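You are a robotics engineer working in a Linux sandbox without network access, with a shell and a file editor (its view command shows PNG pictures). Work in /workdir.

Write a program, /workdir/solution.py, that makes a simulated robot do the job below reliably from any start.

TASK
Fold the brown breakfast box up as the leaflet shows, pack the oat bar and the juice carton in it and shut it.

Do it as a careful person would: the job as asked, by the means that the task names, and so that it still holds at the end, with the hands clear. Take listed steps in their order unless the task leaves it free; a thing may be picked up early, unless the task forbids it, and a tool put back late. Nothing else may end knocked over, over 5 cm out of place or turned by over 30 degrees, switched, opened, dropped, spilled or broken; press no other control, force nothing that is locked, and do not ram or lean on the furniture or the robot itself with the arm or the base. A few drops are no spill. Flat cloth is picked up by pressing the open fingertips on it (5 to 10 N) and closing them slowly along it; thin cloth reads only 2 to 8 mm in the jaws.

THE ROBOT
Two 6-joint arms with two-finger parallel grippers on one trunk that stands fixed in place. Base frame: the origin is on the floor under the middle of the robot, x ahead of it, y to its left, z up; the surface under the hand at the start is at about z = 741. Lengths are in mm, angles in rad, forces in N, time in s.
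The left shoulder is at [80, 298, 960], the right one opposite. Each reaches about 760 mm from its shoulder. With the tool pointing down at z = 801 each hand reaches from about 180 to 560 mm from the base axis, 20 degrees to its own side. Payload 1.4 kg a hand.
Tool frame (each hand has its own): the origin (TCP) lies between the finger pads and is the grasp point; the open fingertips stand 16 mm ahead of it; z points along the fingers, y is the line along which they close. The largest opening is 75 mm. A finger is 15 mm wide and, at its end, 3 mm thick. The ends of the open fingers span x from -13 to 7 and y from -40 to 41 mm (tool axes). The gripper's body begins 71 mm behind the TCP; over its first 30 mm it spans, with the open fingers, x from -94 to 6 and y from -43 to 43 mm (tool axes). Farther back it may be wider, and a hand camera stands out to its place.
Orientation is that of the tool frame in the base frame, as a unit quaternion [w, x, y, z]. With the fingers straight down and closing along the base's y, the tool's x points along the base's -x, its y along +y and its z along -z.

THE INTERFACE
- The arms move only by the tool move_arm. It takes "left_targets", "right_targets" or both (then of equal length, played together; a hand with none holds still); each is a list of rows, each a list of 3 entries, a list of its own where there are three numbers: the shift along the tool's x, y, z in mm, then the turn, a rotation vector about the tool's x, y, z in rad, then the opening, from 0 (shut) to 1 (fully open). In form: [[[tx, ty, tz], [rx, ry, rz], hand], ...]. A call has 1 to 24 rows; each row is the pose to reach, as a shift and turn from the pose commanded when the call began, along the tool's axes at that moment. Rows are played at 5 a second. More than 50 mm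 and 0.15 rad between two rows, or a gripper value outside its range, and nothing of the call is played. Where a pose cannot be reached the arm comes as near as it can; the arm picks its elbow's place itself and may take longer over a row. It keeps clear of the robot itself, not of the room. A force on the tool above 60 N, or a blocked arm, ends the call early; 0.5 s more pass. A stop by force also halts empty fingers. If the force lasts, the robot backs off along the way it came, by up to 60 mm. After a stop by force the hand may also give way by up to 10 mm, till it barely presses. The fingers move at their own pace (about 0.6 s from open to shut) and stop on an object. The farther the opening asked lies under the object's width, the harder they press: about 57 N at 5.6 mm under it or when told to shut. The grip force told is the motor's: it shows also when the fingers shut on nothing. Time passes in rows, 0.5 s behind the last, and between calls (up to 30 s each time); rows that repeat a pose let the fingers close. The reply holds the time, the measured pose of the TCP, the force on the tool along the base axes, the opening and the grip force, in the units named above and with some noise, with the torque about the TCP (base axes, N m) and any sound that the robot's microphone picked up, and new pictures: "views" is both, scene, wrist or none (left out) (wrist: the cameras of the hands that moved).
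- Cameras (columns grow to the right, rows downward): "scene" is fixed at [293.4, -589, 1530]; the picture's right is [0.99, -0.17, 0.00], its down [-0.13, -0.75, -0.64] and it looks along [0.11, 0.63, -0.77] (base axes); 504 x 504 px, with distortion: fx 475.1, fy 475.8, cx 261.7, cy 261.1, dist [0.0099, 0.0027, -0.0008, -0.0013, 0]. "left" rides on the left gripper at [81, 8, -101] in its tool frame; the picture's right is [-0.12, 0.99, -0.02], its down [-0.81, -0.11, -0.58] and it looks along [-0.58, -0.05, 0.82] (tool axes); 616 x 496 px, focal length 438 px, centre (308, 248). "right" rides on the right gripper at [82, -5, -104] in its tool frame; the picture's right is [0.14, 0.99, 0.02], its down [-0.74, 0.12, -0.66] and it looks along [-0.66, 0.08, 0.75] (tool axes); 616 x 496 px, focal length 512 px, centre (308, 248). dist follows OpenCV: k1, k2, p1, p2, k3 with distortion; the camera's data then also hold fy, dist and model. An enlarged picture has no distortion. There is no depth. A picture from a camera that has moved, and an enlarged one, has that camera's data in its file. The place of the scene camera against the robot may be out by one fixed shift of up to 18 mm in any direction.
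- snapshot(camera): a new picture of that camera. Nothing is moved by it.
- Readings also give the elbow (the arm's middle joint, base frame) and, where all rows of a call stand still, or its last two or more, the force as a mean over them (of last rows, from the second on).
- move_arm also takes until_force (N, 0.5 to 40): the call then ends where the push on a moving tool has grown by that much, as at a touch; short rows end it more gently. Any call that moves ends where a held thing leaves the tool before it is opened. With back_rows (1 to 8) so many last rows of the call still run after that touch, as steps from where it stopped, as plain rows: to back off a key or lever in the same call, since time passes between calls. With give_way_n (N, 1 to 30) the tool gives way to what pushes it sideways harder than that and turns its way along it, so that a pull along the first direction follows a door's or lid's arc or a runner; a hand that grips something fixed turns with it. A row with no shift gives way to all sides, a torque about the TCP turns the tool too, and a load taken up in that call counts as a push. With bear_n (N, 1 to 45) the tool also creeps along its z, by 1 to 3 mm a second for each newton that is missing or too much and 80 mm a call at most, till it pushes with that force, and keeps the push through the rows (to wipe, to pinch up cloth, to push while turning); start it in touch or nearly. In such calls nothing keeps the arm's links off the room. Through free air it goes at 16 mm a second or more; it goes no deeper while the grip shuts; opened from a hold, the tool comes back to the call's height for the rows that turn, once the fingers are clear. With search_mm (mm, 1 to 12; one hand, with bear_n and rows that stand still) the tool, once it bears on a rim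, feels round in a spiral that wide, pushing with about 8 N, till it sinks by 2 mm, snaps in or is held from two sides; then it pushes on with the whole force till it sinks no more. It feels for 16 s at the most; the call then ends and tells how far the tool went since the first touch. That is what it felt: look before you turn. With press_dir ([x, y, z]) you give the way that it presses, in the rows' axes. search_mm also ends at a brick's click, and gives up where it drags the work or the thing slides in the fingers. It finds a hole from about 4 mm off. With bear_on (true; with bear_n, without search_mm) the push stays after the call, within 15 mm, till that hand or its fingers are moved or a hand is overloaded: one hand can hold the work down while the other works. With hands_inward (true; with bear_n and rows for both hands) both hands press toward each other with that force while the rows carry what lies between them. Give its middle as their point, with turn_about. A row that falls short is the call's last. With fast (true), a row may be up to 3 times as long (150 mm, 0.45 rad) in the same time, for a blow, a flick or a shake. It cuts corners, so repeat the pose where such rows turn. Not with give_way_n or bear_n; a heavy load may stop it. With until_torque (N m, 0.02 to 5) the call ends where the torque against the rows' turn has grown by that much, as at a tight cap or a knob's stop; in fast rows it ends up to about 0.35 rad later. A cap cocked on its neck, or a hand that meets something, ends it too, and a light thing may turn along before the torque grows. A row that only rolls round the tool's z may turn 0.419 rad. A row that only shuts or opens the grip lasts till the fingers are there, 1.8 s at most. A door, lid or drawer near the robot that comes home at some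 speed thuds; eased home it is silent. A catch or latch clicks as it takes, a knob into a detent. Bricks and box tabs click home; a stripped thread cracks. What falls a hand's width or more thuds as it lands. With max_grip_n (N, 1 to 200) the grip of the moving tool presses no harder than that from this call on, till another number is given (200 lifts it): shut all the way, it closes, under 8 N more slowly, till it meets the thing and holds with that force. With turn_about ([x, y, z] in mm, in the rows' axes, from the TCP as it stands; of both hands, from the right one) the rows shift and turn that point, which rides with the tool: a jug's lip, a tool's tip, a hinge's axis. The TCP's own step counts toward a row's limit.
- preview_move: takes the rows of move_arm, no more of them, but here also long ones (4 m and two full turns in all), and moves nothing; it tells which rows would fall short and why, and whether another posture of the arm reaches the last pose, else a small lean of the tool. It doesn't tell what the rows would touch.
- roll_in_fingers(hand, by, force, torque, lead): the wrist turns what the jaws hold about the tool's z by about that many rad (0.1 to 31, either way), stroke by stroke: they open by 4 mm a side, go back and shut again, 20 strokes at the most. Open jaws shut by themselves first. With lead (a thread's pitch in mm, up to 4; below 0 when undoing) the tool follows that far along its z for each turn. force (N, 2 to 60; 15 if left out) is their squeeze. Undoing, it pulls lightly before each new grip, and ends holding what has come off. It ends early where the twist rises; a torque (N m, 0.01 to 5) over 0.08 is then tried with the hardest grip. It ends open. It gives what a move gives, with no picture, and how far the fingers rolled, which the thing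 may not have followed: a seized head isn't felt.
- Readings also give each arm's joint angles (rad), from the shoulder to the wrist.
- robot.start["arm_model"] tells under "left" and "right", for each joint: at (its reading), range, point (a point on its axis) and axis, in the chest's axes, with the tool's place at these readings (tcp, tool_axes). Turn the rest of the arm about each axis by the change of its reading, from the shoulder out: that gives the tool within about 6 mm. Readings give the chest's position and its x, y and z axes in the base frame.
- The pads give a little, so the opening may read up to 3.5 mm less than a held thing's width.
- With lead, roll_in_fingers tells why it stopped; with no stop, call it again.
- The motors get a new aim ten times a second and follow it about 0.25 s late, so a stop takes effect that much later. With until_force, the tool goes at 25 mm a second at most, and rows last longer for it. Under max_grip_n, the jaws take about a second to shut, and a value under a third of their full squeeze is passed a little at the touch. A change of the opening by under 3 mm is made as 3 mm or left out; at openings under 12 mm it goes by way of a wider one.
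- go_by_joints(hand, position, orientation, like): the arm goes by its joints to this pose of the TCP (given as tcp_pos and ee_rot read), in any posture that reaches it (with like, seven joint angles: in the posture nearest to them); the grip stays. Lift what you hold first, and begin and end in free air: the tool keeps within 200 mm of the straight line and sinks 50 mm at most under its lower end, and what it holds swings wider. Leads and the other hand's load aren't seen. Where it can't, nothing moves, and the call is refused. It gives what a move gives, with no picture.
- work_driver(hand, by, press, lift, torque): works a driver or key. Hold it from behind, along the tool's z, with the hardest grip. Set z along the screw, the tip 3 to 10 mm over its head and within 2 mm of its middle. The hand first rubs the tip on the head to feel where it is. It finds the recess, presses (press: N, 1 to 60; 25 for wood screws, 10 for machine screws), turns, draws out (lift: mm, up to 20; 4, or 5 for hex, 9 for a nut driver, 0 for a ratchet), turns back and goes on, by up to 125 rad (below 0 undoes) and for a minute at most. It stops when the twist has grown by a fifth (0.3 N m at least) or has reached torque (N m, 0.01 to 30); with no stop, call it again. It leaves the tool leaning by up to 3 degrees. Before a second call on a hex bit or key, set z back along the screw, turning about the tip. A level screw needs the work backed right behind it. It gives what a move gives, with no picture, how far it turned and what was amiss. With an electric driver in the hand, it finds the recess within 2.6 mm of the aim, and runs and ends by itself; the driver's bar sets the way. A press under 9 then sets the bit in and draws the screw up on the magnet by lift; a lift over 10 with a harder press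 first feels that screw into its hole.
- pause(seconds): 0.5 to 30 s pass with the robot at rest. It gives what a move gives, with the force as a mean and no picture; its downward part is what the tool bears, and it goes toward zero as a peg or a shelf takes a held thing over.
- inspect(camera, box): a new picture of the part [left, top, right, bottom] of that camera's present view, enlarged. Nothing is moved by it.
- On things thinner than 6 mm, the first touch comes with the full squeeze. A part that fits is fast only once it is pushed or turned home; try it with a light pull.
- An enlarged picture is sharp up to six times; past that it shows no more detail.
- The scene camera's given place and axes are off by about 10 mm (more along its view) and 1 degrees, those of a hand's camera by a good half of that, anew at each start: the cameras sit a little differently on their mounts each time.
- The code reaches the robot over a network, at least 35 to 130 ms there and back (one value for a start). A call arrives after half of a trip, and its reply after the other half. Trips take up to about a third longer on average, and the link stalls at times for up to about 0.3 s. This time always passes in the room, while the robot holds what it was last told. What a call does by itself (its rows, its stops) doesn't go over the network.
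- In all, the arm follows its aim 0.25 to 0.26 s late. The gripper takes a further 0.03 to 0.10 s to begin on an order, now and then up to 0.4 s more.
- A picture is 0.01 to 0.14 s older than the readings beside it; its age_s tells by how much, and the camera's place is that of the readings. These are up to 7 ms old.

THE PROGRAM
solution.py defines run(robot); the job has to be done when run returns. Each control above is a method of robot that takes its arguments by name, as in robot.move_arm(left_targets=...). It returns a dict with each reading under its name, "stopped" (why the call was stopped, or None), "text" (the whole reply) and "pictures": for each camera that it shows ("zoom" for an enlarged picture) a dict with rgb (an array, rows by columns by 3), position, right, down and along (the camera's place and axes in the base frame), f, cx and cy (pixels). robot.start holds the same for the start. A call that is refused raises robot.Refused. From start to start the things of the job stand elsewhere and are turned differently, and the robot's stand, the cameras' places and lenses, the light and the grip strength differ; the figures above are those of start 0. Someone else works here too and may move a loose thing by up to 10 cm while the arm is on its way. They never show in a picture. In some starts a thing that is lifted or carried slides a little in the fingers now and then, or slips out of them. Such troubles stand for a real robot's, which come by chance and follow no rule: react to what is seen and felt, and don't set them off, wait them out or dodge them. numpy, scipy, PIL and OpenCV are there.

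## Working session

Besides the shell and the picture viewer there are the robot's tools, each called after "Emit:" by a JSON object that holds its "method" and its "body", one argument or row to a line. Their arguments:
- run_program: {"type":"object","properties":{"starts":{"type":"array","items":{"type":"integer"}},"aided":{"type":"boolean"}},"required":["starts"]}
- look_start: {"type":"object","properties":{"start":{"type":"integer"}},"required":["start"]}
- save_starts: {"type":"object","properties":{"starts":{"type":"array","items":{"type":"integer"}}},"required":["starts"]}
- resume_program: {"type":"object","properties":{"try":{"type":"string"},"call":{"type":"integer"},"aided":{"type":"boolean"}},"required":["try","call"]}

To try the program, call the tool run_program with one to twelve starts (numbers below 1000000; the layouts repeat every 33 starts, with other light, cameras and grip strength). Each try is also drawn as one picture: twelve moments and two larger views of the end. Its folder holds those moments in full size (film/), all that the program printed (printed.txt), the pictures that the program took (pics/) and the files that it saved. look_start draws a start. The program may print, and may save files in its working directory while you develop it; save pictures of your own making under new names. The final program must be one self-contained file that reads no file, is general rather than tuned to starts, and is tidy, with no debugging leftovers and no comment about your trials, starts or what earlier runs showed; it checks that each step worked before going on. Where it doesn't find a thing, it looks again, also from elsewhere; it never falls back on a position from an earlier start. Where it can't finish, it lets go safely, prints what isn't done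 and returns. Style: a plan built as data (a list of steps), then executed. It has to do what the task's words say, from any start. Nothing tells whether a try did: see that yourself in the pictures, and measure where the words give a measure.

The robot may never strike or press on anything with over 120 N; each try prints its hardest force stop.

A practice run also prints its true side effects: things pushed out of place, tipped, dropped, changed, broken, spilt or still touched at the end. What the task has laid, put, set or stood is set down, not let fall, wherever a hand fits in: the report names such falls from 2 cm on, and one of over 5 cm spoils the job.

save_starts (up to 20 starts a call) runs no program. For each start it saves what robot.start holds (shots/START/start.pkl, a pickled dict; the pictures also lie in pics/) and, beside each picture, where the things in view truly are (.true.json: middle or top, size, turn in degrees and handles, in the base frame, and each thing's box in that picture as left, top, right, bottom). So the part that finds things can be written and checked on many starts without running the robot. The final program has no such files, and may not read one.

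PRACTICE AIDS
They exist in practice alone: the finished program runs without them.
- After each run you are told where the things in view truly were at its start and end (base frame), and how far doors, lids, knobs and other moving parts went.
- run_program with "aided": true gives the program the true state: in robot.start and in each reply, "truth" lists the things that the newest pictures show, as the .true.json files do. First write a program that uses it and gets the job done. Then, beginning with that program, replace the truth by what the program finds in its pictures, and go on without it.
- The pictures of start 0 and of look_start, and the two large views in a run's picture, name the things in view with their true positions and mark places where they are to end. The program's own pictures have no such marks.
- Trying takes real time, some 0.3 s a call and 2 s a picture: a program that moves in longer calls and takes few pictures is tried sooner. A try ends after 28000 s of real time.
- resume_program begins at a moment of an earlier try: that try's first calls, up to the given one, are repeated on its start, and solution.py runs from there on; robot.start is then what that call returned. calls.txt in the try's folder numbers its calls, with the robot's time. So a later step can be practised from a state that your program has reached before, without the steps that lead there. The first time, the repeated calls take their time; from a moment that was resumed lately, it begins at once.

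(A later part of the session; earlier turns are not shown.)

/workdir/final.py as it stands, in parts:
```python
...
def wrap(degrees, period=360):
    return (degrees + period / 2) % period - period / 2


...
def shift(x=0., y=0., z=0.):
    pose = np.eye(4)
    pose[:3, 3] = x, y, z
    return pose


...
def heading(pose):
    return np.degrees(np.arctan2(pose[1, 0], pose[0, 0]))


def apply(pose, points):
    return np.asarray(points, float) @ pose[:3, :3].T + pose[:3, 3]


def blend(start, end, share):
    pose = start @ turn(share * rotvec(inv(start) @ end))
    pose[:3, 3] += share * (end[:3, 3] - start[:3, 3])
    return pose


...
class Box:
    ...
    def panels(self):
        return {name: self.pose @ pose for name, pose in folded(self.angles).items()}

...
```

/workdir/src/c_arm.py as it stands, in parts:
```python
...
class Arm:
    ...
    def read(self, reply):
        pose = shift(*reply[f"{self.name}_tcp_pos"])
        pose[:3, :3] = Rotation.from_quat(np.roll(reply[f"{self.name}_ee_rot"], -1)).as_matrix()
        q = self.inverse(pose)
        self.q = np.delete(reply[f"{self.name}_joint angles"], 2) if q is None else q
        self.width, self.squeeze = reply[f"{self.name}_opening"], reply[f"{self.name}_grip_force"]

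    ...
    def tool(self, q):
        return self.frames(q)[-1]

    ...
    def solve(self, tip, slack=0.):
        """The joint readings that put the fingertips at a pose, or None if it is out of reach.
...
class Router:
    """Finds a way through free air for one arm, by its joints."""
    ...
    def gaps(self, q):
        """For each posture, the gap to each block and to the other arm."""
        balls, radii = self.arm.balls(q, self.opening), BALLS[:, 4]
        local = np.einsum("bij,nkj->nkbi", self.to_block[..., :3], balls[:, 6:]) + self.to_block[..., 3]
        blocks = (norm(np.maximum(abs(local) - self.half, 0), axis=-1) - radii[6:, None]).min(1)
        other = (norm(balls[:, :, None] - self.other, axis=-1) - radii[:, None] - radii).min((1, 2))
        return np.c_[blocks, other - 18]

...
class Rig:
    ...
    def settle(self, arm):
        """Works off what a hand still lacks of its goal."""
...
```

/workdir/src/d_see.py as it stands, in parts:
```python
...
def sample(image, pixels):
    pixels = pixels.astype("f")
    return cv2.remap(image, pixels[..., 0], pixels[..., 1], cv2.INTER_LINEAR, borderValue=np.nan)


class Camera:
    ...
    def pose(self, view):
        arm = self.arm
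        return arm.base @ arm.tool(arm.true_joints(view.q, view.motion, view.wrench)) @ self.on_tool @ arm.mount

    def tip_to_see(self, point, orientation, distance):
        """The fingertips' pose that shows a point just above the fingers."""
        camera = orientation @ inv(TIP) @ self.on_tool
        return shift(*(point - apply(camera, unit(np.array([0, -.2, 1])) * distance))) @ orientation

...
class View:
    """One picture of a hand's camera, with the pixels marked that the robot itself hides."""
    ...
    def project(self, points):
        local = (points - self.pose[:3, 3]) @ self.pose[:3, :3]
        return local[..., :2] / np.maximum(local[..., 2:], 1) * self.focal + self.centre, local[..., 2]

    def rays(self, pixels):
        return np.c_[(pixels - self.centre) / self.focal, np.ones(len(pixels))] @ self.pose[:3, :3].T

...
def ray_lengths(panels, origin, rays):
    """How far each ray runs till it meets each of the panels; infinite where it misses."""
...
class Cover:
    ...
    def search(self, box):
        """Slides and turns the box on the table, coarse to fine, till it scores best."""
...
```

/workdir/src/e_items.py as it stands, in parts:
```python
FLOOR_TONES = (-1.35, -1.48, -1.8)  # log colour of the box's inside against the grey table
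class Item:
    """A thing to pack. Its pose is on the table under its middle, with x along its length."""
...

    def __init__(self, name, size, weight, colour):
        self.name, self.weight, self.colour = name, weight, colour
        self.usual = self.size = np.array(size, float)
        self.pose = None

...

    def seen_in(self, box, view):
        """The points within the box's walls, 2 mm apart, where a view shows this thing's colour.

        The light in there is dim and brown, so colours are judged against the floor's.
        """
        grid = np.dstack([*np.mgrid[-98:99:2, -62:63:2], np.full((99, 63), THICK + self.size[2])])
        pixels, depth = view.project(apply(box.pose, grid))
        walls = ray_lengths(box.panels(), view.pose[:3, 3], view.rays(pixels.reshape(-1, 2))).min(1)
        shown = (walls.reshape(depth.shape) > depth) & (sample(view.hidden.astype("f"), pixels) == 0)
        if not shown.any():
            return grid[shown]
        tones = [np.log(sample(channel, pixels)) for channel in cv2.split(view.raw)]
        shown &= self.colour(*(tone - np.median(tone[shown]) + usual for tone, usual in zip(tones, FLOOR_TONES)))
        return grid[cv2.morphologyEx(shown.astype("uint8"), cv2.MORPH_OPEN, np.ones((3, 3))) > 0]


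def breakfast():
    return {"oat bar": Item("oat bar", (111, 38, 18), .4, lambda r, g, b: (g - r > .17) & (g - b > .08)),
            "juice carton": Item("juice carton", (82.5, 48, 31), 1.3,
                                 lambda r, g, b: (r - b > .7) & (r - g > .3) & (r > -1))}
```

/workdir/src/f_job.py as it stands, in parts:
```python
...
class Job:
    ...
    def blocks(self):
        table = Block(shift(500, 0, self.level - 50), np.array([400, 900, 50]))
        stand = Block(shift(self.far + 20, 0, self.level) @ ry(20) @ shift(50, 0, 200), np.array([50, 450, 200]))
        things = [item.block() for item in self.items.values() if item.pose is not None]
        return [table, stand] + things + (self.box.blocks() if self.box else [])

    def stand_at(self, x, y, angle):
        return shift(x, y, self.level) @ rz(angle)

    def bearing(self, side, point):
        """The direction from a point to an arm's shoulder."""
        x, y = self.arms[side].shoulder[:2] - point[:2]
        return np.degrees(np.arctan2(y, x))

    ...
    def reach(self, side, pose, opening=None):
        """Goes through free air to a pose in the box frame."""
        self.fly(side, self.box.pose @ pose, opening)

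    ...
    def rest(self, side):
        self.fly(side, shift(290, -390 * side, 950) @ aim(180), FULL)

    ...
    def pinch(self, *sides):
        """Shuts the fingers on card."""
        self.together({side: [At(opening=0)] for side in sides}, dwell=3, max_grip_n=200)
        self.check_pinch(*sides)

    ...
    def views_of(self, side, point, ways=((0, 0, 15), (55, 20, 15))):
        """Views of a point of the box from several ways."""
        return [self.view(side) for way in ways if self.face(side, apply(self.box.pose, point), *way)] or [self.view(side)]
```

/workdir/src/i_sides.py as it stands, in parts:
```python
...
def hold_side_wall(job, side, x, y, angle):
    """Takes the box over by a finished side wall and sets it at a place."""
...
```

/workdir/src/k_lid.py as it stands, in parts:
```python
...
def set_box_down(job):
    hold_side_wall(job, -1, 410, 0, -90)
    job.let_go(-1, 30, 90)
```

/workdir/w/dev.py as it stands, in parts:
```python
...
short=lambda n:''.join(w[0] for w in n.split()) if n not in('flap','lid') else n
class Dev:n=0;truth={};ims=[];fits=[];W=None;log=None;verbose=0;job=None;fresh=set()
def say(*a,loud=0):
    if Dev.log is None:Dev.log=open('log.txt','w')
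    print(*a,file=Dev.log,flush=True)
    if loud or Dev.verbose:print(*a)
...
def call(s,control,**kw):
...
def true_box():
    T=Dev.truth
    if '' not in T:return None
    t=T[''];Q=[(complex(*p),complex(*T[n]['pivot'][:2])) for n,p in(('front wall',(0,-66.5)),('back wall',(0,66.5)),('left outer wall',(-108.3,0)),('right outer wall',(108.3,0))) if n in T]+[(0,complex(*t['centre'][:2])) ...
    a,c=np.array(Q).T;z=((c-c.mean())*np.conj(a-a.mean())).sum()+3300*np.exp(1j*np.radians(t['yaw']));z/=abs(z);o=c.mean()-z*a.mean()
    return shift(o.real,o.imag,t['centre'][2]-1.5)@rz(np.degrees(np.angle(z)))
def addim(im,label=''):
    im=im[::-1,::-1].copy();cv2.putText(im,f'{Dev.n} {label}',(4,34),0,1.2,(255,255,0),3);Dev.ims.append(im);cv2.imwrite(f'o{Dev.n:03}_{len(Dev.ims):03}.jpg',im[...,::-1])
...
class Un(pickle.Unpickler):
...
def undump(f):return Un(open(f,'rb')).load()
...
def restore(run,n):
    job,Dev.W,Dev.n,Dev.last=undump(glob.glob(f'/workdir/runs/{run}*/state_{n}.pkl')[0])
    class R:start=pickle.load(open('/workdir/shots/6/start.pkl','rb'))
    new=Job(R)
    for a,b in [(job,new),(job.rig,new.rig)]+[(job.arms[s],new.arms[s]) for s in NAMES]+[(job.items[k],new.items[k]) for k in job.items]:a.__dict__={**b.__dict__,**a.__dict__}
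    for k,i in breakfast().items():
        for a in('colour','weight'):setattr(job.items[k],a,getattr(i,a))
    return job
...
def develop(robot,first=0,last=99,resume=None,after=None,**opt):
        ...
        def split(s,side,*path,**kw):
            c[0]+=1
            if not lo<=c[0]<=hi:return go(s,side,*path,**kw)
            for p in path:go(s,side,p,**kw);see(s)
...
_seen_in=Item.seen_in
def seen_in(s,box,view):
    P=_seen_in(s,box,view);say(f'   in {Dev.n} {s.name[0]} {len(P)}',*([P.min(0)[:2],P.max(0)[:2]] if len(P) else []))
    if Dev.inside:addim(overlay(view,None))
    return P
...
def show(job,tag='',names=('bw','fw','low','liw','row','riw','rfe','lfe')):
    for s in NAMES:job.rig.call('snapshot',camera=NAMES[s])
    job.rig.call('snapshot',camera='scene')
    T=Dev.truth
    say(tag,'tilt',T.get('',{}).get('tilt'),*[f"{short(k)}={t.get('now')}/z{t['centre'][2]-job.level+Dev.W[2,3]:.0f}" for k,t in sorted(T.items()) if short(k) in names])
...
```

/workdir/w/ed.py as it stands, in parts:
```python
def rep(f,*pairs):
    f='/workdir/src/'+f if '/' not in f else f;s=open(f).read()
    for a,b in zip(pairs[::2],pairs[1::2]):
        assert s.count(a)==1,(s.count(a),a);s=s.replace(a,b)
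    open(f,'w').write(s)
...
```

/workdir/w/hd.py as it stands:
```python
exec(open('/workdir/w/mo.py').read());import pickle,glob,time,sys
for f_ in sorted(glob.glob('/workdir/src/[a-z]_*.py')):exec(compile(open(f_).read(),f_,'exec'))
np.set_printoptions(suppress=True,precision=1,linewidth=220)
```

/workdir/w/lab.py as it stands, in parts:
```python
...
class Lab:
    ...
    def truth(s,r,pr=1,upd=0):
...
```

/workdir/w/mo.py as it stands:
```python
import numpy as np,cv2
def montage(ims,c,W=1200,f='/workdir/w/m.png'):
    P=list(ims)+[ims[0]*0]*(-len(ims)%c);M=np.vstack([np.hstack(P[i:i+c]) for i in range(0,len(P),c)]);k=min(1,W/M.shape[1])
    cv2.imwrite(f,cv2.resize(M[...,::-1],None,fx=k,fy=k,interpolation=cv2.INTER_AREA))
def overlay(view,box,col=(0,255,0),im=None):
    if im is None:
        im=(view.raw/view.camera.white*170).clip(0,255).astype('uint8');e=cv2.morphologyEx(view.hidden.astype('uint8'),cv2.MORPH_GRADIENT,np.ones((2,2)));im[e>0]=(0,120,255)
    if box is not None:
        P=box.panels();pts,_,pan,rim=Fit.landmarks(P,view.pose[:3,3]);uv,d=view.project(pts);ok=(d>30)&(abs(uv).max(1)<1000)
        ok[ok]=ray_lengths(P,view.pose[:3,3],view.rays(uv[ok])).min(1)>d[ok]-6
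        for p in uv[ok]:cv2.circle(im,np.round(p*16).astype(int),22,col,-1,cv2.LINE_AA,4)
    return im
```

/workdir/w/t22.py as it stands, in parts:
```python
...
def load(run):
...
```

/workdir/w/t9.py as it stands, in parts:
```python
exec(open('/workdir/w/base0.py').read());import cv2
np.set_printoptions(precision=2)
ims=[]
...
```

View /workdir/w/m.png

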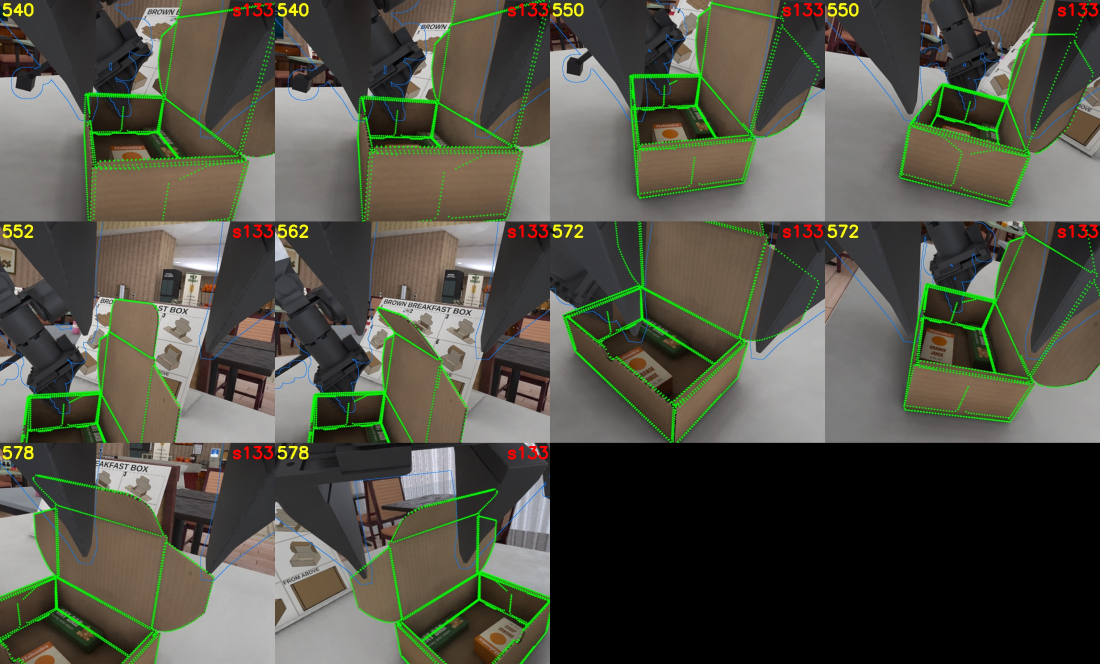

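```bash
cd /workdir && cat > w/t29.py <<'E'
exec(open('/workdir/w/dev.py').read())
import re as _re,sys
rows=[]
for run in sorted(glob.glob('runs/16[3-9]_*')+glob.glob('runs/174_*')):
    try:L=open(run+'/log.txt').read()
    except: continue
    m=_re.search(r'== \d+: 21 set.*?# (\d+)',L,_re.S)
    if not m:continue
    n,V,b0,b1,T,W,args=undump(f'{run}/fit{int(m[1]):03}.pkl')
    if 'juice carton' not in T:continue
    o=run[5:]
    for v in V[1:]:
        v.raw=v.raw.astype('f')+.5
        t=T['juice carton'];c=apply(inv(b1.pose)@W,t['centre']);s=sorted(t['size'])
        grid=np.dstack([*np.mgrid[-98:99:2,-62:63:2],np.full((99,63),3+s[0])])
        px,d=v.project(apply(b1.pose,grid))
        walls=ray_lengths(b1.panels(),v.pose[:3,3],v.rays(px.reshape(-1,2))).min(1)
        shown=(walls.reshape(d.shape)>d)&(sample(v.hidden.astype('f'),px)==0)
        tones=[np.log(sample(ch,px)) for ch in cv2.split(v.raw)]
        r,g,b=[x-np.median(x[shown])+u for x,u in zip(tones,FLOOR_TONES)]
        top=(abs(grid[...,0]-c[0])<s[2]/2-3)&(abs(grid[...,1]-c[1])<s[1]/2-3)&shown
        out=((abs(grid[...,0]-c[0])>s[2]/2+25)|(abs(grid[...,1]-c[1])>s[1]/2+8))&shown&(grid[...,1]<15)
        org=breakfast()['juice carton'].colour(r,g,b)
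        k=top&~org
        if k.sum()<20:continue
        print(o,c[:2].round(),k.sum(),'cream b',np.percentile(b[k],(20,50,80)).round(2),'r-b',np.percentile((r-b)[k],(20,50,80)).round(2),'| rest b',np.percentile(b[out],(50,95,99.5)).round(2),'r-b',np.percentile((r-b)[out],(1,50,99)).round(2))
E
python - <<'E'
import numpy as np
exec(open('/workdir/w/t29.py').read().replace("rows=[]","np.set_printoptions(precision=2)"))
E
sed -n 1,140p src/d_see.py
```

```text
163_start100 [ 36. -18.] 480 cream b [-1.1  -0.88 -0.72] r-b [0.21 0.28 0.37] | rest b [-1.81 -1.34 -1.26] r-b [0.28 0.45 0.87]
163_start101 [ 23. -22.] 669 cream b [-0.99 -0.84 -0.66] r-b [0.17 0.23 0.36] | rest b [-1.79 -1.26 -1.18] r-b [0.28 0.38 0.64]
163_start102 [ 43. -20.] 434 cream b [-1.05 -0.85 -0.67] r-b [0.05 0.13 0.31] | rest b [-1.78 -1.4  -0.94] r-b [0.26 0.38 0.98]
163_start103 [ 37. -15.] 654 cream b [-1.55 -1.02 -0.83] r-b [0.16 0.23 0.54] | rest b [-1.78 -1.3  -1.25] r-b [0.31 0.4  1.04]
163_start75 [ 39. -20.] 545 cream b [-1.34 -0.98 -0.75] r-b [0.21 0.27 0.47] | rest b [-1.82 -1.35 -1.28] r-b [0.34 0.46 0.99]
163_start76 [ 36. -21.] 647 cream b [-0.96 -0.75 -0.63] r-b [0.17 0.2  0.38] | rest b [-1.83 -1.47 -1.4 ] r-b [0.36 0.44 0.63]
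163_start78 [-43. -19.] 594 cream b [-1.09 -0.66 -0.48] r-b [0.01 0.05 0.39] | rest b [-2.33 -1.45 -0.94] r-b [-0.19  0.61  4.62]
163_start79 [ 41. -18.] 551 cream b [-1.28 -0.97 -0.77] r-b [0.21 0.29 0.43] | rest b [-1.79 -1.32 -1.28] r-b [0.3  0.38 0.85]
163_start80 [ 41. -17.] 482 cream b [-0.78 -0.48 -0.35] r-b [0.02 0.05 0.29] | rest b [-1.91 -1.64 -1.53] r-b [0.37 0.5  0.79]
163_start81 [ 37. -16.] 499 cream b [-0.97 -0.73 -0.59] r-b [0.14 0.18 0.3 ] | rest b [-1.89 -1.54 -1.22] r-b [0.4  0.49 0.8 ]
163_start83 [ 41. -22.] 489 cream b [-0.54 -0.46 -0.31] r-b [0.13 0.15 0.24] | rest b [-1.96 -1.64 -1.5 ] r-b [0.29 0.54 0.82]
163_start99 [-44. -19.] 683 cream b [-0.83 -0.54 -0.37] r-b [-0.02  0.01  0.22] | rest b [-2.05 -1.71 -1.33] r-b [0.29 0.52 1.77]
174_start104 [ 37. -19.] 317 cream b [-0.91 -0.66 -0.54] r-b [0.08 0.18 0.39] | rest b [-1.88 -1.54 -1.29] r-b [0.36 0.49 0.75]
174_start105 [ 41. -18.] 540 cream b [-1.2  -0.93 -0.73] r-b [0.14 0.21 0.38] | rest b [-1.74 -1.39 -1.31] r-b [0.29 0.38 0.62]
174_start106 [ 44. -16.] 432 cream b [-0.99 -0.74 -0.6 ] r-b [0.11 0.14 0.25] | rest b [-1.79 -1.44 -1.38] r-b [0.36 0.45 0.67]
174_start107 [ 32. -23.] 542 cream b [-1.29 -1.07 -0.85] r-b [0.22 0.29 0.4 ] | rest b [-1.86 -1.39 -1.29] r-b [0.37 0.45 0.99]
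174_start109 [ 40. -14.] 445 cream b [-0.99 -0.7  -0.54] r-b [0.12 0.18 0.43] | rest b [-1.9  -1.5  -1.42] r-b [0.38 0.46 0.58]
174_start110 [ 44. -18.] 423 cream b [-0.94 -0.68 -0.56] r-b [0.09 0.12 0.26] | rest b [-1.88 -1.57 -1.35] r-b [0.18 0.5  0.65]
174_start115 [ 39. -20.] 458 cream b [-1.13 -0.85 -0.68] r-b [0.22 0.28 0.38] | rest b [-1.83 -1.38 -1.32] r-b [0.25 0.44 0.93]
174_start116 [ 39. -23.] 518 cream b [-1.16 -0.94 -0.74] r-b [0.18 0.26 0.37] | rest b [-1.73 -1.18 -1.11] r-b [0.26 0.35 0.88]
174_start117 [ 45. -19.] 302 cream b [-0.75 -0.59 -0.42] r-b [0.17 0.24 0.45] | rest b [-1.88 -1.63 -1.38] r-b [0.38 0.49 0.65]
174_start118 [ 34. -20.] 597 cream b [-0.93 -0.72 -0.56] r-b [0.11 0.16 0.34] | rest b [-1.87 -1.49 -1.43] r-b [0.36 0.44 0.76]
174_start133 [ 17. -34.] 500 cream b [-0.72 -0.55 -0.43] r-b [0.05 0.07 0.25] | rest b [-1.83 -1.52 -1.48] r-b [0.38 0.47 0.68]
174_start135 [ 43. -18.] 353 cream b [-0.69 -0.47 -0.37] r-b [0.13 0.18 0.37] | rest b [-1.98 -1.69 -1.56] r-b [0.44 0.52 0.73]


# ------------------------------------------------------------------------------------ seeing

CARD_WARMTH = .42  # log(red / blue) of the card against the grey table
# Cross-sections of a finger and of the gripper's body: z, least x, thickness.
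FINGER_SECTIONS = [(17, -6, 3.5), (-1, -10, 7), (-21, -23, 14), (-51, -66, 26), (-71, -94, 28)]


def camera_pose(picture):
    pose = shift(*picture["position"])
    pose[:3, :3] = Rotation.from_matrix(np.transpose([picture[k] for k in ("right", "down", "along")])).as_matrix()
    return pose


def sample(image, pixels):
    pixels = pixels.astype("f")
    return cv2.remap(image, pixels[..., 0], pixels[..., 1], cv2.INTER_LINEAR, borderValue=np.nan)


class Camera:
    """A hand's camera: its place on the tool, and the colour that it gives to grey things."""

    def __init__(self, arm, picture):
        self.arm, self.white = arm, np.ones(3, "f")
        self.on_tool = inv(arm.tool(arm.q)) @ camera_pose(picture)

    def pose(self, view):
        arm = self.arm
        return arm.base @ arm.tool(arm.true_joints(view.q, view.motion, view.wrench)) @ self.on_tool @ arm.mount

    def tip_to_see(self, point, orientation, distance):
        """The fingertips' pose that shows a point just above the fingers."""
        camera = orientation @ inv(TIP) @ self.on_tool
        return shift(*(point - apply(camera, unit(np.array([0, -.2, 1])) * distance))) @ orientation

    def learn_white(self, views):
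        """Takes the table's colour for grey, or the fingers' where the table is burnt out."""
        table = np.vstack([view.raw[::4, ::4][~view.hidden[::4, ::4]] for view in views])
        warmth = np.log(table[:, 0] / table[:, 2])
        table = table[abs(warmth - np.percentile(warmth, 20)) < .08]
        if np.mean(table.max(1) > 250) > .8:
            table = np.vstack([view.raw[view.hidden][::16] for view in views])
        self.white = np.median(table[table.max(1) <= 250], 0)


class View:
    """One picture of a hand's camera, with the pixels marked that the robot itself hides."""

    def __init__(self, camera, picture, other):
        arm = camera.arm
        q = arm.inverse(camera_pose(picture) @ inv(camera.on_tool))
        self.camera, self.q = camera, arm.q if q is None else q
        self.command, self.motion, self.wrench = arm.command, arm.motion, arm.wrench
        self.pose = camera.pose(self)
        self.focal, self.centre = picture["f"], np.array([picture["cx"], picture["cy"]]) - .5
        self.raw = cv2.GaussianBlur(picture["rgb"].astype("f"), (0, 0), .7) + 1
        hidden = np.zeros(self.raw.shape[:2], "uint8")
        tool = self.pose @ inv(camera.on_tool @ arm.mount)
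        hulls = [list(itertools.product((-94, 12), (-60, 60), (-68, -85)))]
        for jaw, pair in itertools.product((1, -1), zip(FINGER_SECTIONS, FINGER_SECTIONS[1:])):
            hulls.append([(x, jaw * (arm.width / 2 + y), z) for z, back, thick in pair
                          for x in (back, 7) for y in (-1, thick)])
        for hull in hulls:
            pixels = self.project(apply(tool, hull))[0].clip(-5000, 5000)
            cv2.fillConvexPoly(hidden, cv2.convexHull(pixels.astype("int32")), 1)
        for pixel, depth, radius in zip(*self.project(other.balls(other.q, other.width)), BALLS[:, 4]):
            if depth > radius and abs(pixel).max() < 2000:
                cv2.circle(hidden, pixel.astype(int), int(1.15 * radius * self.focal / depth), 1, -1)
        self.hidden = cv2.dilate(hidden, np.ones((13, 13))) > 0

    def moved(self, change):
        view = copy.copy(self)
        view.pose = self.pose @ change
        return view

    def project(self, points):
        local = (points - self.pose[:3, 3]) @ self.pose[:3, :3]
        return local[..., :2] / np.maximum(local[..., 2:], 1) * self.focal + self.centre, local[..., 2]

    def rays(self, pixels):
        return np.c_[(pixels - self.centre) / self.focal, np.ones(len(pixels))] @ self.pose[:3, :3].T

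    def on_level(self, pixels, height):
        rays = self.rays(pixels)
        return self.pose[:3, 3] + rays * ((height - self.pose[2, 3]) / np.minimum(rays[:, 2:], -.01))

    def card(self):
        """For each pixel 1 where it shows card, 0 where it doesn't, and NaN where it is hidden."""
        red, green, blue = cv2.split(self.raw / self.camera.white)
        warmth = np.log(red / blue)
        card = (warmth / CARD_WARMTH - .5) * 1.6 + .5
        burnt = (self.raw[..., 0] > 251) * np.minimum((253 - self.raw[..., 2]) / 16, warmth / .07)
        card = np.maximum(card, burnt).clip(0, 1) * (red > .95 * green).astype("f")
        card[self.hidden | (self.raw.max(-1) < 14)] = np.nan
        return card

    def darkness(self):
        """How much darker each pixel is than the ground around it, as on slots and cut edges."""
        grey = cv2.GaussianBlur(self.raw[..., 1], (0, 0), .8)
        dark = 1 - grey / cv2.morphologyEx(grey, cv2.MORPH_CLOSE, np.ones((17, 17)))
        dark[self.hidden] = np.nan
        return dark


def blank_map():
    """The shape of the flat blank, at two cells a millimetre."""
    cells = np.zeros((1400, 1400), "uint8")
    for panel in PANELS.values():
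        cv2.fillPoly(cells, [np.round((panel.outline + 350) * 32).astype("int32")], 1, shift=4)
    return cells > 0


def on_blank(points):
    cells = np.round((points + 350) * 2).astype(int)
    return BLANK[cells[:, 1], cells[:, 0]]


def rim_samples(step=3.5):
    """Points along all panels' edges: the panel's number, the point, and the outward direction."""
    rows = []
    for number, panel in enumerate(PANELS.values()):
        for start, end in zip(panel.outline, np.roll(panel.outline, -1, 0)):
            count, (x, y) = int(norm(end - start) / step), unit(end - start)
            rows += [(number, *(start + (end - start) * (k + .5) / count), 0, y, -x, 0) for k in range(count)]
    rows = np.array(rows)
    return rows[:, 0].astype(int), rows[:, 1:4], rows[:, 4:]


BLANK = blank_map()
RIM_PANEL, RIM_POINT, RIM_OUTWARD = rim_samples()
FLUTED = (abs(RIM_OUTWARD[:, 1]) > .8) & ~on_blank(RIM_POINT + 1.2 * RIM_OUTWARD)  # cut edges with dark flutes
SLOT_POINT = np.array([(x, y * s, THICK - .5) for x in (-101.5, 101.5) for s in (-1, 1) for y in range(25, 47, 3)])
MOVES_WITH = np.array([[hangs_on(name, other) for other in CREASES] for name in PANELS])


def ray_lengths(panels, origin, rays):
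    """How far each ray runs till it meets each of the panels; infinite where it misses."""
    lengths = np.full((len(rays), len(panels)), np.inf)
    for column, (name, pose) in enumerate(panels.items()):
```

```bash
cd /workdir && cat w/ed.py && python - <<'E'
exec(open('w/ed.py').read())
rep('src/e_items.py','''    def __init__(self, name, size, weight, colour):
        self.name, self.weight, self.colour = name, weight, colour
''','''    def __init__(self, name, size, weight, colour, labelled=False):
        self.name, self.weight, self.colour, self.labelled = name, weight, colour, labelled
''','''    def seen_in(self, box, view):
        """The points within the box's walls, 2 mm apart, where a view shows this thing's colour.
''','''    def seen_in(self, box, view, label=False):
        """The points within the box's walls, 2 mm apart, where a view shows this thing's colour or a bright label.
''','''        shown &= self.colour(*(tone - np.median(tone[shown]) + usual for tone, usual in zip(tones, FLOOR_TONES)))
        return grid[cv2.morphologyEx(shown.astype("uint8"), cv2.MORPH_OPEN, np.ones((3, 3))) > 0]
''','''        red, green, blue = (tone - np.median(tone[shown]) + usual for tone, usual in zip(tones, FLOOR_TONES))
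        shown &= self.colour(red, green, blue) | label & (blue > -1.15)
        return grid[cv2.morphologyEx(shown.astype("uint8"), cv2.MORPH_OPEN, np.ones((3, 3))) > 0]

    def middle_in(self, box, view):
        """Where this thing lies lengthwise in the box by a view from above, or None if it doesn't show."""
        points = self.seen_in(box, view, self.labelled)[:, :2]
        places = np.mgrid[-64:65:2, -48:49:2].reshape(2, -1).T
        covered = (abs(places[:, None] - points) < self.size[:2] / 2).all(-1).sum(1)
        return places[covered > .97 * covered.max()].mean(0) if covered.max() > 100 else None
''','''(r - g > .3) & (r > -1))}''','''(r - g > .3) & (r > -1), labelled=True)}''')
open('src/j_pack.py','a').write('''

def clear_walls(job):
    """Draws the packed things off the front and side walls, where the flap and the wings have to go."""
    def on_top(place, off=0, push=0):
        pose = shift(*place, THICK + item.size[2] + 2 + off) @ rx(np.interp(place[1], (-35, 45), (3, 30)))
        return At(pose @ aim(0, 0, 15), 0, -push * Z)

    for _ in range(4):
        view, = job.views_of(1, (0, -10, 25), [(100, -80, 32, 290)])
        for item in job.items.values():
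            place, room = item.middle_in(job.box, view), (88, 53) - item.size[:2] / 2
            if place is not None and (abs(place[0]) > room[0] or place[1] < -room[1]):
                break
        else:
            return
        goal = np.clip(place, 10 - room, (room[0] - 10, 48))
        job.reach(1, on_top(place, 60).pose, 0)
        job.go(1, on_top(place, 8), speed=60)
        job.go(1, on_top(place), on_top(place, 0, 3), on_top(goal, 0, 3), speed=20, dwell=2)
        job.go(1, on_top(goal, 5), on_top(goal, 60), speed=60)
''')
rep('src/k_lid.py','''    hold_side_wall(job, -1, 410, 0, -90)
''','''    hold_side_wall(job, -1, 410, 0, -90)
    clear_walls(job)
''')
rep('w/dev.py','''def seen_in(s,box,view):
    P=_seen_in(s,box,view);''','''_mid=Item.middle_in
def mid(s,box,view):
    p=_mid(s,box,view);t=Dev.truth.get(s.name);say(f'   mid {Dev.n} {s.name[0]}',p,*(['true',apply(inv(box.pose)@Dev.W,t['centre']),round(wrap(t['yaw']+heading(Dev.W)-heading(box.pose),90))] if t else []),'room',(88,53)-s.size[:2]/2)
    if s.name[0]=='o':addim(overlay(view,box))
    return p
Item.middle_in=mid
def seen_in(s,box,view,*a):
    P=_seen_in(s,box,view,*a);''',"for a in('colour','weight')","for a in('colour','weight','labelled')")
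E
cat > solution.py <<'E'
exec(open('/workdir/w/dev.py').read())
TRIES=1
def run(robot):develop(robot,first=21,last=22,resume=('174_start133',562))
E
python w/dry.py | tail -3
```

```text
def rep(f,*pairs):
    f='/workdir/src/'+f if '/' not in f else f;s=open(f).read()
    for a,b in zip(pairs[::2],pairs[1::2]):
        assert s.count(a)==1,(s.count(a),a);s=s.replace(a,b)
    open(f,'w').write(s)
def redef(f,text):
    """replace (or append) the top-level defs/classes, or indented methods, given in text"""
    import re
    f='/workdir/src/'+f if '/' not in f else f;s=open(f).read();text=text.strip('\n');ind=re.match(' *',text).group()
    for part in re.split(r'\n\n+(?=%s(?:def|class) )'%ind,text):
        head=re.match(r' *(def|class) \w+',part).group();m=list(re.finditer(r'^%s\b.*\n(?:\n*%s .*\n)*'%(head,ind),s,re.M));assert len(m)<2,head
        if m:s=s[:m[0].start()]+part.rstrip('\n')+'\n'+s[m[0].end():]
        else:s+=('\n' if ind else '\n\n')+part.rstrip('\n')+'\n'
    open(f,'w').write(s)
             ~~~~~~~~~~~~^^^^^^^^^^^^^^^^^^^^^^^^^^
TypeError: <lambda>() takes 3 positional arguments but 4 were given
```

Emit:
{"method": "resume_program", "body": {
  "try": "174_start133",
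  "call": 562,
  "aided": true
}}

```text
start 133: the program ran to its end; ended at 1231 s after 14 calls; force stops 0; side effects: none; picture: runs/175_start133/film.png
truly, at the start (base frame, mm): brown breakfast box middle [406.0, 180.0, 744.0], turned -158.0 degrees; oat bar middle [510.0, 419.0, 751.0], turned -18.0 degrees; brown breakfast box inside top [408.0, 176.0, 746.0], turned -158.0 degrees; juice carton middle [273.0, -47.0, 758.0], turned -89.0 degrees; brown breakfast box front wall middle [369.0, 273.0, 744.0], turned to 0.0 degrees (shut 90.0, open 0.0); brown breakfast box right front ear middle [244.0, 222.0, 744.0], turned to -0.0 degrees (shut 90.0, open 0.0); brown breakfast box right outer wall middle [274.0, 127.0, 744.0], turned to -0.0 degrees (shut 90.0, open 0.0); brown breakfast box right wall top middle [239.0, 112.0, 744.0], turned to -0.0 degrees (shut 90.0, open 0.0); brown breakfast box left front ear middle [494.0, 323.0, 744.0], turned to -0.0 degrees (shut 90.0, open 0.0); brown breakfast box right inner wall middle [204.0, 99.0, 744.0], turned to -0.0 degrees (shut 90.0, open 0.0); brown breakfast box left outer wall middle [539.0, 233.0, 744.0], turned to 0.0 degrees (shut 90.0, open 0.0); brown breakfast box back wall middle [444.0, 86.0, 744.0], turned to -0.0 degrees (shut 90.0, open 0.0); brown breakfast box right back ear middle [318.0, 37.0, 744.0], turned to 0.0 degrees (shut 90.0, open 0.0); brown breakfast box right lid wing middle [367.0, -53.0, 744.0], turned to 0.0 degrees (shut 90.0, open 0.0); brown breakfast box left wall top middle [574.0, 247.0, 744.0], turned to 0.0 degrees (shut 90.0, open 0.0); brown breakfast box tuck flap middle [517.0, -95.0, 744.0], turned to -0.0 degrees (shut 90.0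, open 0.0)
truly, at the end (base frame, mm): brown breakfast box middle [409.0, 3.0, 744.0], turned -90.0 degrees; oat bar middle [454.0, 38.0, 754.0], turned -90.0 degrees; brown breakfast box inside top [413.0, 3.0, 746.0], turned -90.0 degrees; juice carton middle [378.0, -23.0, 761.0], turned -2.0 degrees; brown breakfast box left wall top middle [408.0, 108.0, 814.0], turned to 86.3 degrees (shut 90.0, open 0.0); brown breakfast box left front ear middle [372.0, 108.0, 778.0], turned to 89.6 degrees (shut 90.0, open 0.0); brown breakfast box left inner wall middle [408.0, 104.0, 780.0], turned to 93.1 degrees (shut 90.0, open 0.0); brown breakfast box left outer wall middle [408.0, 111.0, 779.0], turned to 89.6 degrees (shut 90.0, open 0.0); brown breakfast box front wall middle [342.0, 3.0, 779.0], turned to 89.6 degrees (shut 90.0, open 0.0); brown breakfast box right front ear middle [372.0, -102.0, 778.0], turned to 89.6 degrees (shut 90.0, open 0.0); brown breakfast box left back ear middle [445.0, 108.0, 778.0], turned to 89.6 degrees (shut 90.0, open 0.0); brown breakfast box left lid wing middle [477.0, 126.0, 879.0], turned to 0.0 degrees (shut 90.0, open 0.0); brown breakfast box right wall top middle [409.0, -102.0, 814.0], turned to 86.0 degrees (shut 90.0, open 0.0); brown breakfast box right inner wall middle [409.0, -98.0, 780.0], turned to 93.4 degrees (shut 90.0, open 0.0); brown breakfast box right outer wall middle [409.0, -106.0, 779.0], turned to 89.6 degrees (shut 90.0, open 0.0); brown breakfast box lid middle [477.0, 3.0, 878.0], turned to -0.8 degrees (shut 90.0, open 0.0)
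truly, parts that move: brown breakfast box front wall turns from 90 (shut) to 0 (open) degrees: 0 at the start, -0.8 to 161.4 on the way, 89.6 at the end; brown breakfast box right front ear turns from 90 (shut) to 0 (open) degrees: -0 at the start, -73.8 to 138.2 on the way, 89.6 at the end; brown breakfast box right outer wall turns from 90 (shut) to 0 (open) degrees: -0 at the start, -0.4 to 90.4 on the way, 89.6 at the end; brown breakfast box right wall top turns from 90 (shut) to 0 (open) degrees: -0 at the start, -0 to 92.4 on the way, 86 at the end; brown breakfast box left front ear turns from 90 (shut) to 0 (open) degrees: -0 at the start, -73.8 to 144.1 on the way, 89.6 at the end; brown breakfast box right inner wall turns from 90 (shut) to 0 (open) degrees: -0 at the start, -0 to 101.9 on the way, 93.4 at the end; brown breakfast box left outer wall turns from 90 (shut) to 0 (open) degrees: 0 at the start, -1.3 to 90.3 on the way, 89.6 at the end; brown breakfast box back wall turns from 90 (shut) to 0 (open) degrees: -0 at the start, -0 to 96.4 on the way, 89.6 at the end
done 55s
```

```bash
cd /workdir && w/tl 40 | cut -c1-220
```

```text
175_start133 562:21 576:end 
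```

View /workdir/w/m.png

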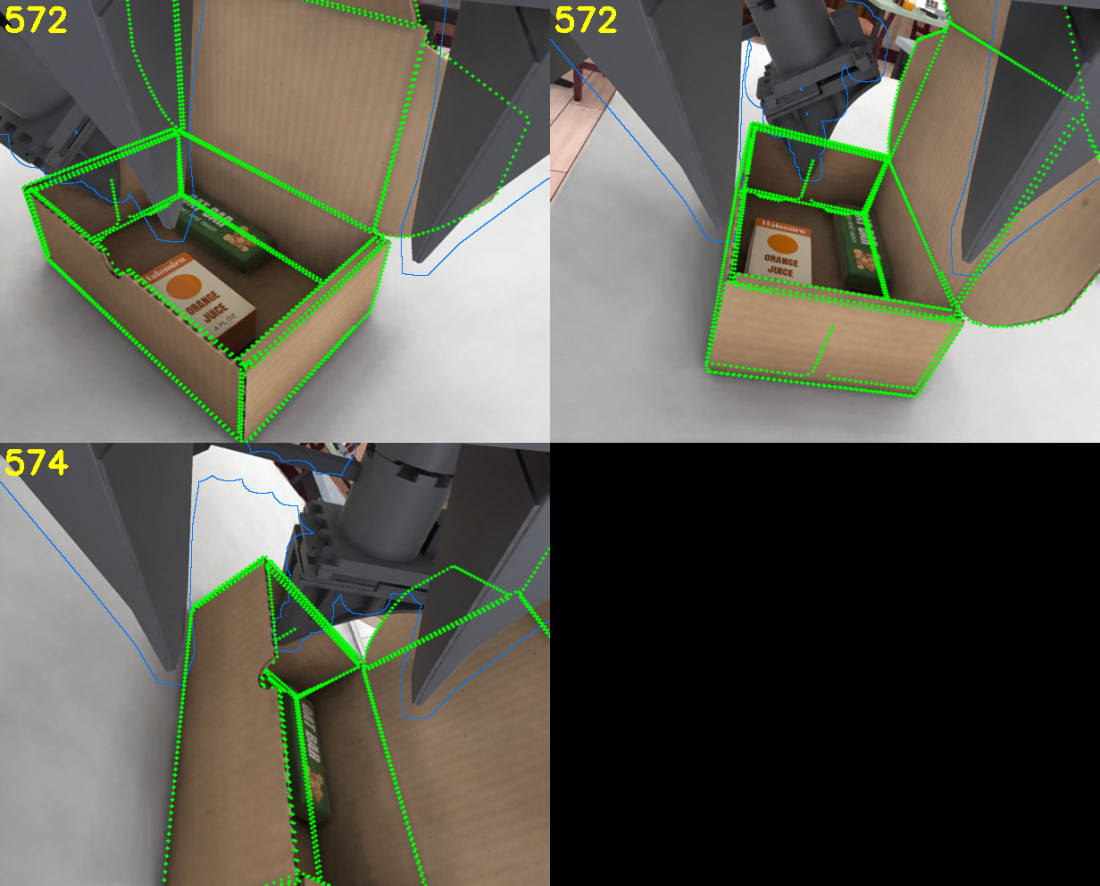

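```bash
cd /workdir && cat w/dry.py | head -40; cat > w/t30.py <<'E'
exec(open('/workdir/w/dev.py').read())
job=restore('174_start133',562)
job.box.pose=job.stand_at(410,0,-90);grip=shift(-105,-5,35)@rx(39)@aim(-90);L=job.arms[-1];L.q=L.solve(job.box.pose@grip,SLACK);L.opening=L.width=9
arm=job.arms[1];router=Router(arm,L,job.blocks(),FULL);arm.width=75
pic=pickle.load(open('/workdir/shots/6/start.pkl','rb'))['pictures']['right']
res=[]
for pt in [(0,-10,25),(-30,-10,25),(-60,-10,25),(0,-40,25),(-30,-30,25),(0,10,25)]:
  point=apply(job.box.pose,pt);b=job.bearing(1,point)
  for sw in (-40,-20,0,20,40,55,70):
    for lt,ln in [(0,0)]+[(sw+180+d,l) for d in(-40,0,40) for l in (10,20,30)]:
      for dist in (240,280,320):
        pose=job.cameras[1].tip_to_see(point,aim(b+sw,b+lt,ln),dist);q=arm.solve(pose)
        if q is None or not(q[1]>-.4 and .45<q[2]<2.8):continue
        g=router.gaps(q[None]).min()
        if g<30:continue
        C=arm.tool(q)@job.cameras[1].on_tool
        v=View(job.cameras[1],dict(pic,position=C[:3,3],right=C[:3,0],down=C[:3,1],along=C[:3,2],f=520),L)
        grid=np.dstack([*np.mgrid[-96:97:6,-60:61:6],np.full((33,21),34.)]);grid[...,2]-=13*(grid[...,1]>20)
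        px,d=v.project(apply(job.box.pose,grid))
        walls=ray_lengths(job.box.panels(),v.pose[:3,3],v.rays(px.reshape(-1,2))).min(1)
        shown=(walls.reshape(d.shape)>d)&(sample(v.hidden.astype('f'),px)==0)
        res.append((round(shown[:,:12].mean(),2),round(shown[:,12:].mean(),2),pt,sw,lt,ln,dist,round(g),apply(inv(job.box.pose),v.pose[:3,3]).round(),q.round(2)))
for r in sorted(res,key=lambda r:-2*r[0]-r[1])[:25]:print(*r)
E
python w/t30.py
```

```text
# mock robot: the world is whatever the program believes
exec(open('/workdir/solution.py').read())
os.makedirs('/tmp/dry',exist_ok=True);os.chdir('/tmp/dry')
STIFFNESS[:]=1e9;FRICTION[:]=1e-9;LOAD_FRICTION[:]=0
FING=np.array([(x,t/2,14-s,t/2) for s in(1.5,4,7,10,14,18,23,28,34,41,49,58,68,78) for t in[np.interp(s,[0,15,35,65],[3,5.5,12,23])] for w in[np.interp(s,[0,15,35,80],[11,15,27,90])] for x in np.linspace(6-t/2,6-w+t/2,4)])
def polydist(P,Q):
    E=np.roll(Q,-1,0)-Q;D=P[:,None]-Q;t=((D*E).sum(-1)/(E*E).sum(-1)).clip(0,1);d=norm(D-t[...,None]*E,axis=-1).min(1)
    c=((D[...,1]<0)!=(D[...,1]<E[:,1]))&(D[...,0]<E[:,0]*D[...,1]/np.where(E[:,1]==0,1,E[:,1]));return np.where(c.sum(1)%2,0,d)
LAB=[f'f{14-z:.0f}' for z in FING[:,2]]*2+['cam' if s[0]==6 and s[1]>20 else f'L{s[0]:.0f}' for s in BALLS[:-12]]
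def fine(job,a,q,op,box=None,skip=0):
    T=a.base@a.tool(a.true_joints(q));S=np.vstack([FING*[1,s,1,1]+[0,s*op/2,0,0] for s in(1,-1)]);W=a.balls(q,op)
    P=np.vstack([apply(T,S[:,:3]),W[:-12]]);r=np.r_[S[:,3]-999*(14-S[:,2]<skip),BALLS[:-12,4]];d=P[:,2]-r-job.level;out={'table':(d.min(),LAB[d.argmin()])}
    for k,F in (box or job.box).panels().items():
        Q=apply(inv(F),P);d=np.hypot(polydist(Q[:,:2],PANELS[k].outline),Q[:,2]-1.5)-1.5-r;out[short(k)]=(d.min(),LAB[d.argmin()])
    for k,b in [('trunk',TRUNK),('stand',job.blocks()[1])]+[(n[:3],i.block()) for n,i in job.items.items() if i.pose is not None]:
        d=norm(np.maximum(abs(apply(inv(b.pose),P))-b.half,0),axis=1)-r;d[len(S):len(S)+6]=99;out[k]=(d.min(),LAB[d.argmin()])
    return out
_play=Rig.play
def play(s,rows,**kw):
    job=Dev.job
    if job.box is not None:
        for a in rows:
            o=s.arms[-a.side];R=[(a.command,rows[a][0][1])]+rows[a];G=[]
            for i,(p,q) in enumerate(zip(R,R[1:])):
                for t in(.5,1):
                    g=fine(job,a,p[0]+(q[0]-p[0])*t,q[1]);d=norm(a.balls(*q)[:,None]-o.balls(*(rows[o][i] if o in rows else (o.command,o.opening))),axis=-1)-BALLS[:,4]-BALLS[:,4:5];g['arm']=(d.min(),'');G.append(g)
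            out=[]
            for k in G[0]:
                i=np.argmin([g[k][0] for g in G]);d,n=G[i][k]
                if d<(18 if k in('arm','trunk','stand') else 7):out.append(f'{k}:{d:.0f}{n}@{(i+1)/len(G):.1f}')
            m=min(min((q-LOWEST).min(),(HIGHEST-q).min()) for q,_ in rows[a])
            if m<.15:out.append(f'joint:{m:.2f}')
            if out and Dev.gaps:say('  gap',Dev.n+1,a.name[0],[f'{f.name}:{f.lineno}' for f in traceback.extract_stack() if '/src/' in f.filename and f.filename[13]>'f'][-1:],*out)
    _play(s,rows,**kw)
    for a in rows:
        a.q=a.command.copy();a.width=a.opening or 2.2
        for i in job.items.values():
            if not a.opening and i.pose is not None and apart(a.goal,i.pose)[0]<30:Mock.held[a.side]=i.size[1]
        if a.opening:Mock.held.pop(a.side,0)
        a.width=Mock.held.get(a.side,a.width)
```

```bash
cd /workdir && grep -n "seen_in" w/dry.py; sed -i 's/        if g<30:continue/        if pt==(0,-10,25) and ln==0:print(sw,dist,router.gaps(q[None]).round()[0])\n        if g<22:continue/' w/t30.py && python w/t30.py | cut -c1-220; python - <<'E'
exec(open('/workdir/w/hd.py').read());print(list(PANELS))
E
```

```text
58:Item.seen_in=lambda s,b,v:np.array([(0,45 if s.name[0]=='o' else -20,0)]*40)
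-40 240 [170. 132. 269. 125. 103. 129.  71. 110.  10. -14.  86.  91.  86.  82.  82.  40.  94.  99.  94.  89.  89.  48. -22.]
-40 280 [186. 167. 299. 165. 140. 164.  99. 146.  48.  -5. 114. 124. 113. 110. 110.  66. 123. 133. 122. 118. 119.  75. -33.]
-40 320 [198. 203. 329. 205. 178. 200. 133. 184.  88.  28. 145. 159. 144. 141. 142. 100. 155. 169. 154. 150. 151. 109. -27.]
-20 240 [177. 132. 263. 120. 104. 129.  67.  97.   2. -15.  84.  84.  84.  79.  80.  59. 100. 109. 101.  96.  96.  44. -17.]
-20 280 [193. 168. 290. 160. 143. 165.  98. 133.  41.   1. 110. 113. 109. 105. 106.  73. 132. 144. 132. 127. 127.  77. -30.]
-20 320 [192. 203. 317. 199. 182. 200. 133. 170.  80.  26. 140. 147. 139. 136. 137.  99. 165. 181. 165. 161. 161. 114. -21.]
0 240 [193. 132. 258. 117. 107. 129.  65.  85.   3. -13.  86.  84.  85.  81.  81.  61. 109. 120. 110. 105. 105.  58. -25.]
0 280 [194. 168. 281. 155. 146. 165.  98. 120.  39.  -5. 109. 108. 108. 104. 105.  70. 143. 155. 143. 138. 138.  89. -35.]
0 320 [194. 203. 305. 193. 186. 200. 133. 157.  75.  13. 139. 140. 137. 134. 136.  86. 178. 192. 178. 174. 174. 124. -19.]
20 240 [198. 132. 262. 115. 111. 129.  64.  75.   3. -13.  94.  90.  91.  86.  86.  57. 120. 130. 121. 116. 116.  59. -35.]
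20 280 [198. 168. 281. 151. 151. 165.  98. 110.  33. -12. 112. 110. 110. 106. 107.  60. 155. 165. 155. 150. 150.  92. -52.]
20 320 [202. 203. 300. 188. 191. 200. 133. 145.  59.   3. 140. 138. 138. 135. 136.  65. 191. 202. 192. 187. 187. 127. -20.]
40 240 [199. 132. 275. 115. 114. 129.  65.  70.  10. -15. 106.  99. 100.  96.  95.  66. 131. 139. 132. 127. 126.  40. -53.]
40 280 [207. 168. 289. 151. 153. 165.  99. 103.  24. -11. 122. 116. 116. 112. 113.  60. 166. 172. 167. 162. 161.  74. -44.]
55 240 [200. 132. 270. 115. 111. 129.  67.  68.  11.  -9. 101. 108. 102.  97.  97.  75. 138. 131. 133. 127. 127.  36. -53.]
55 280 [215. 168. 279. 151. 150. 165. 102. 101.  17. -10. 117. 123. 117. 113. 113.  66. 172. 166. 167. 162. 162.  67. -35.]
70 240 [188. 132. 268. 116. 109. 129.  70.  67.  10. -10.  96. 102.  97.  92.  92.  60. 129. 121. 122. 117. 116.  46. -39.]
70 280 [212. 168. 273. 152. 148. 165. 106. 100.  13. -12. 115. 117. 114. 110. 111.  77. 164. 155. 156. 151. 151.  67. -27.]
['floor', 'front wall', 'back wall', 'lid', 'flap', 'right front ear', 'right back ear', 'right outer wall', 'right wall top', 'right inner wall', 'right wing', 'left front ear', 'left back ear', 'left outer wall', 'left wall top', 'left inner wall', 'left wing']
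```

```bash
cd /workdir && sed -i '58s/lambda s,b,v:/lambda s,b,v,*a:/' w/dry.py && cat >> w/dev.py <<'E'
def inbox(job,tag=''):
    for c in('left','scene','right'):job.rig.call('snapshot',camera=c)
    T=Dev.truth;B=true_box()
    say('    ',tag,'tilt',T.get('',{}).get('tilt'),*([] if B is None else [B[:3,3],round(heading(B),1)]+[f"{n[0]} {apply(inv(B),T[n]['centre'])}" for n in job.items if n in T]),*[f"{short(k)} z{T[k]['centre'][2]}" for k in('left wall top','right wall top','front wall','back wall') if k in T])
E
cat > solution.py <<'E'
exec(open('/workdir/w/dev.py').read())
TRIES=1
def slide(job):
    grip=shift(-105,-5,35)@rx(39)@aim(-90);inbox(job);job.rest(1);inbox(job);A=job.box.pose;B=job.stand_at(410,0,-90)
    for s in np.linspace(0,1,6)[1:]:
        job.box.pose=blend(A,B,s);job.go(-1,At(grip,force=-2*s*Z),speed=40);inbox(job)
    job.go(-1,At(),At(),At(opening=22),speed=40,dwell=2);inbox(job)
    job.rig.settle(job.arms[-1]);job.pinch(-1);inbox(job)
def run(robot):develop(robot,first=21,last=21,resume=('174_start133',562),after=slide)
E
```

```text
(no output)
```

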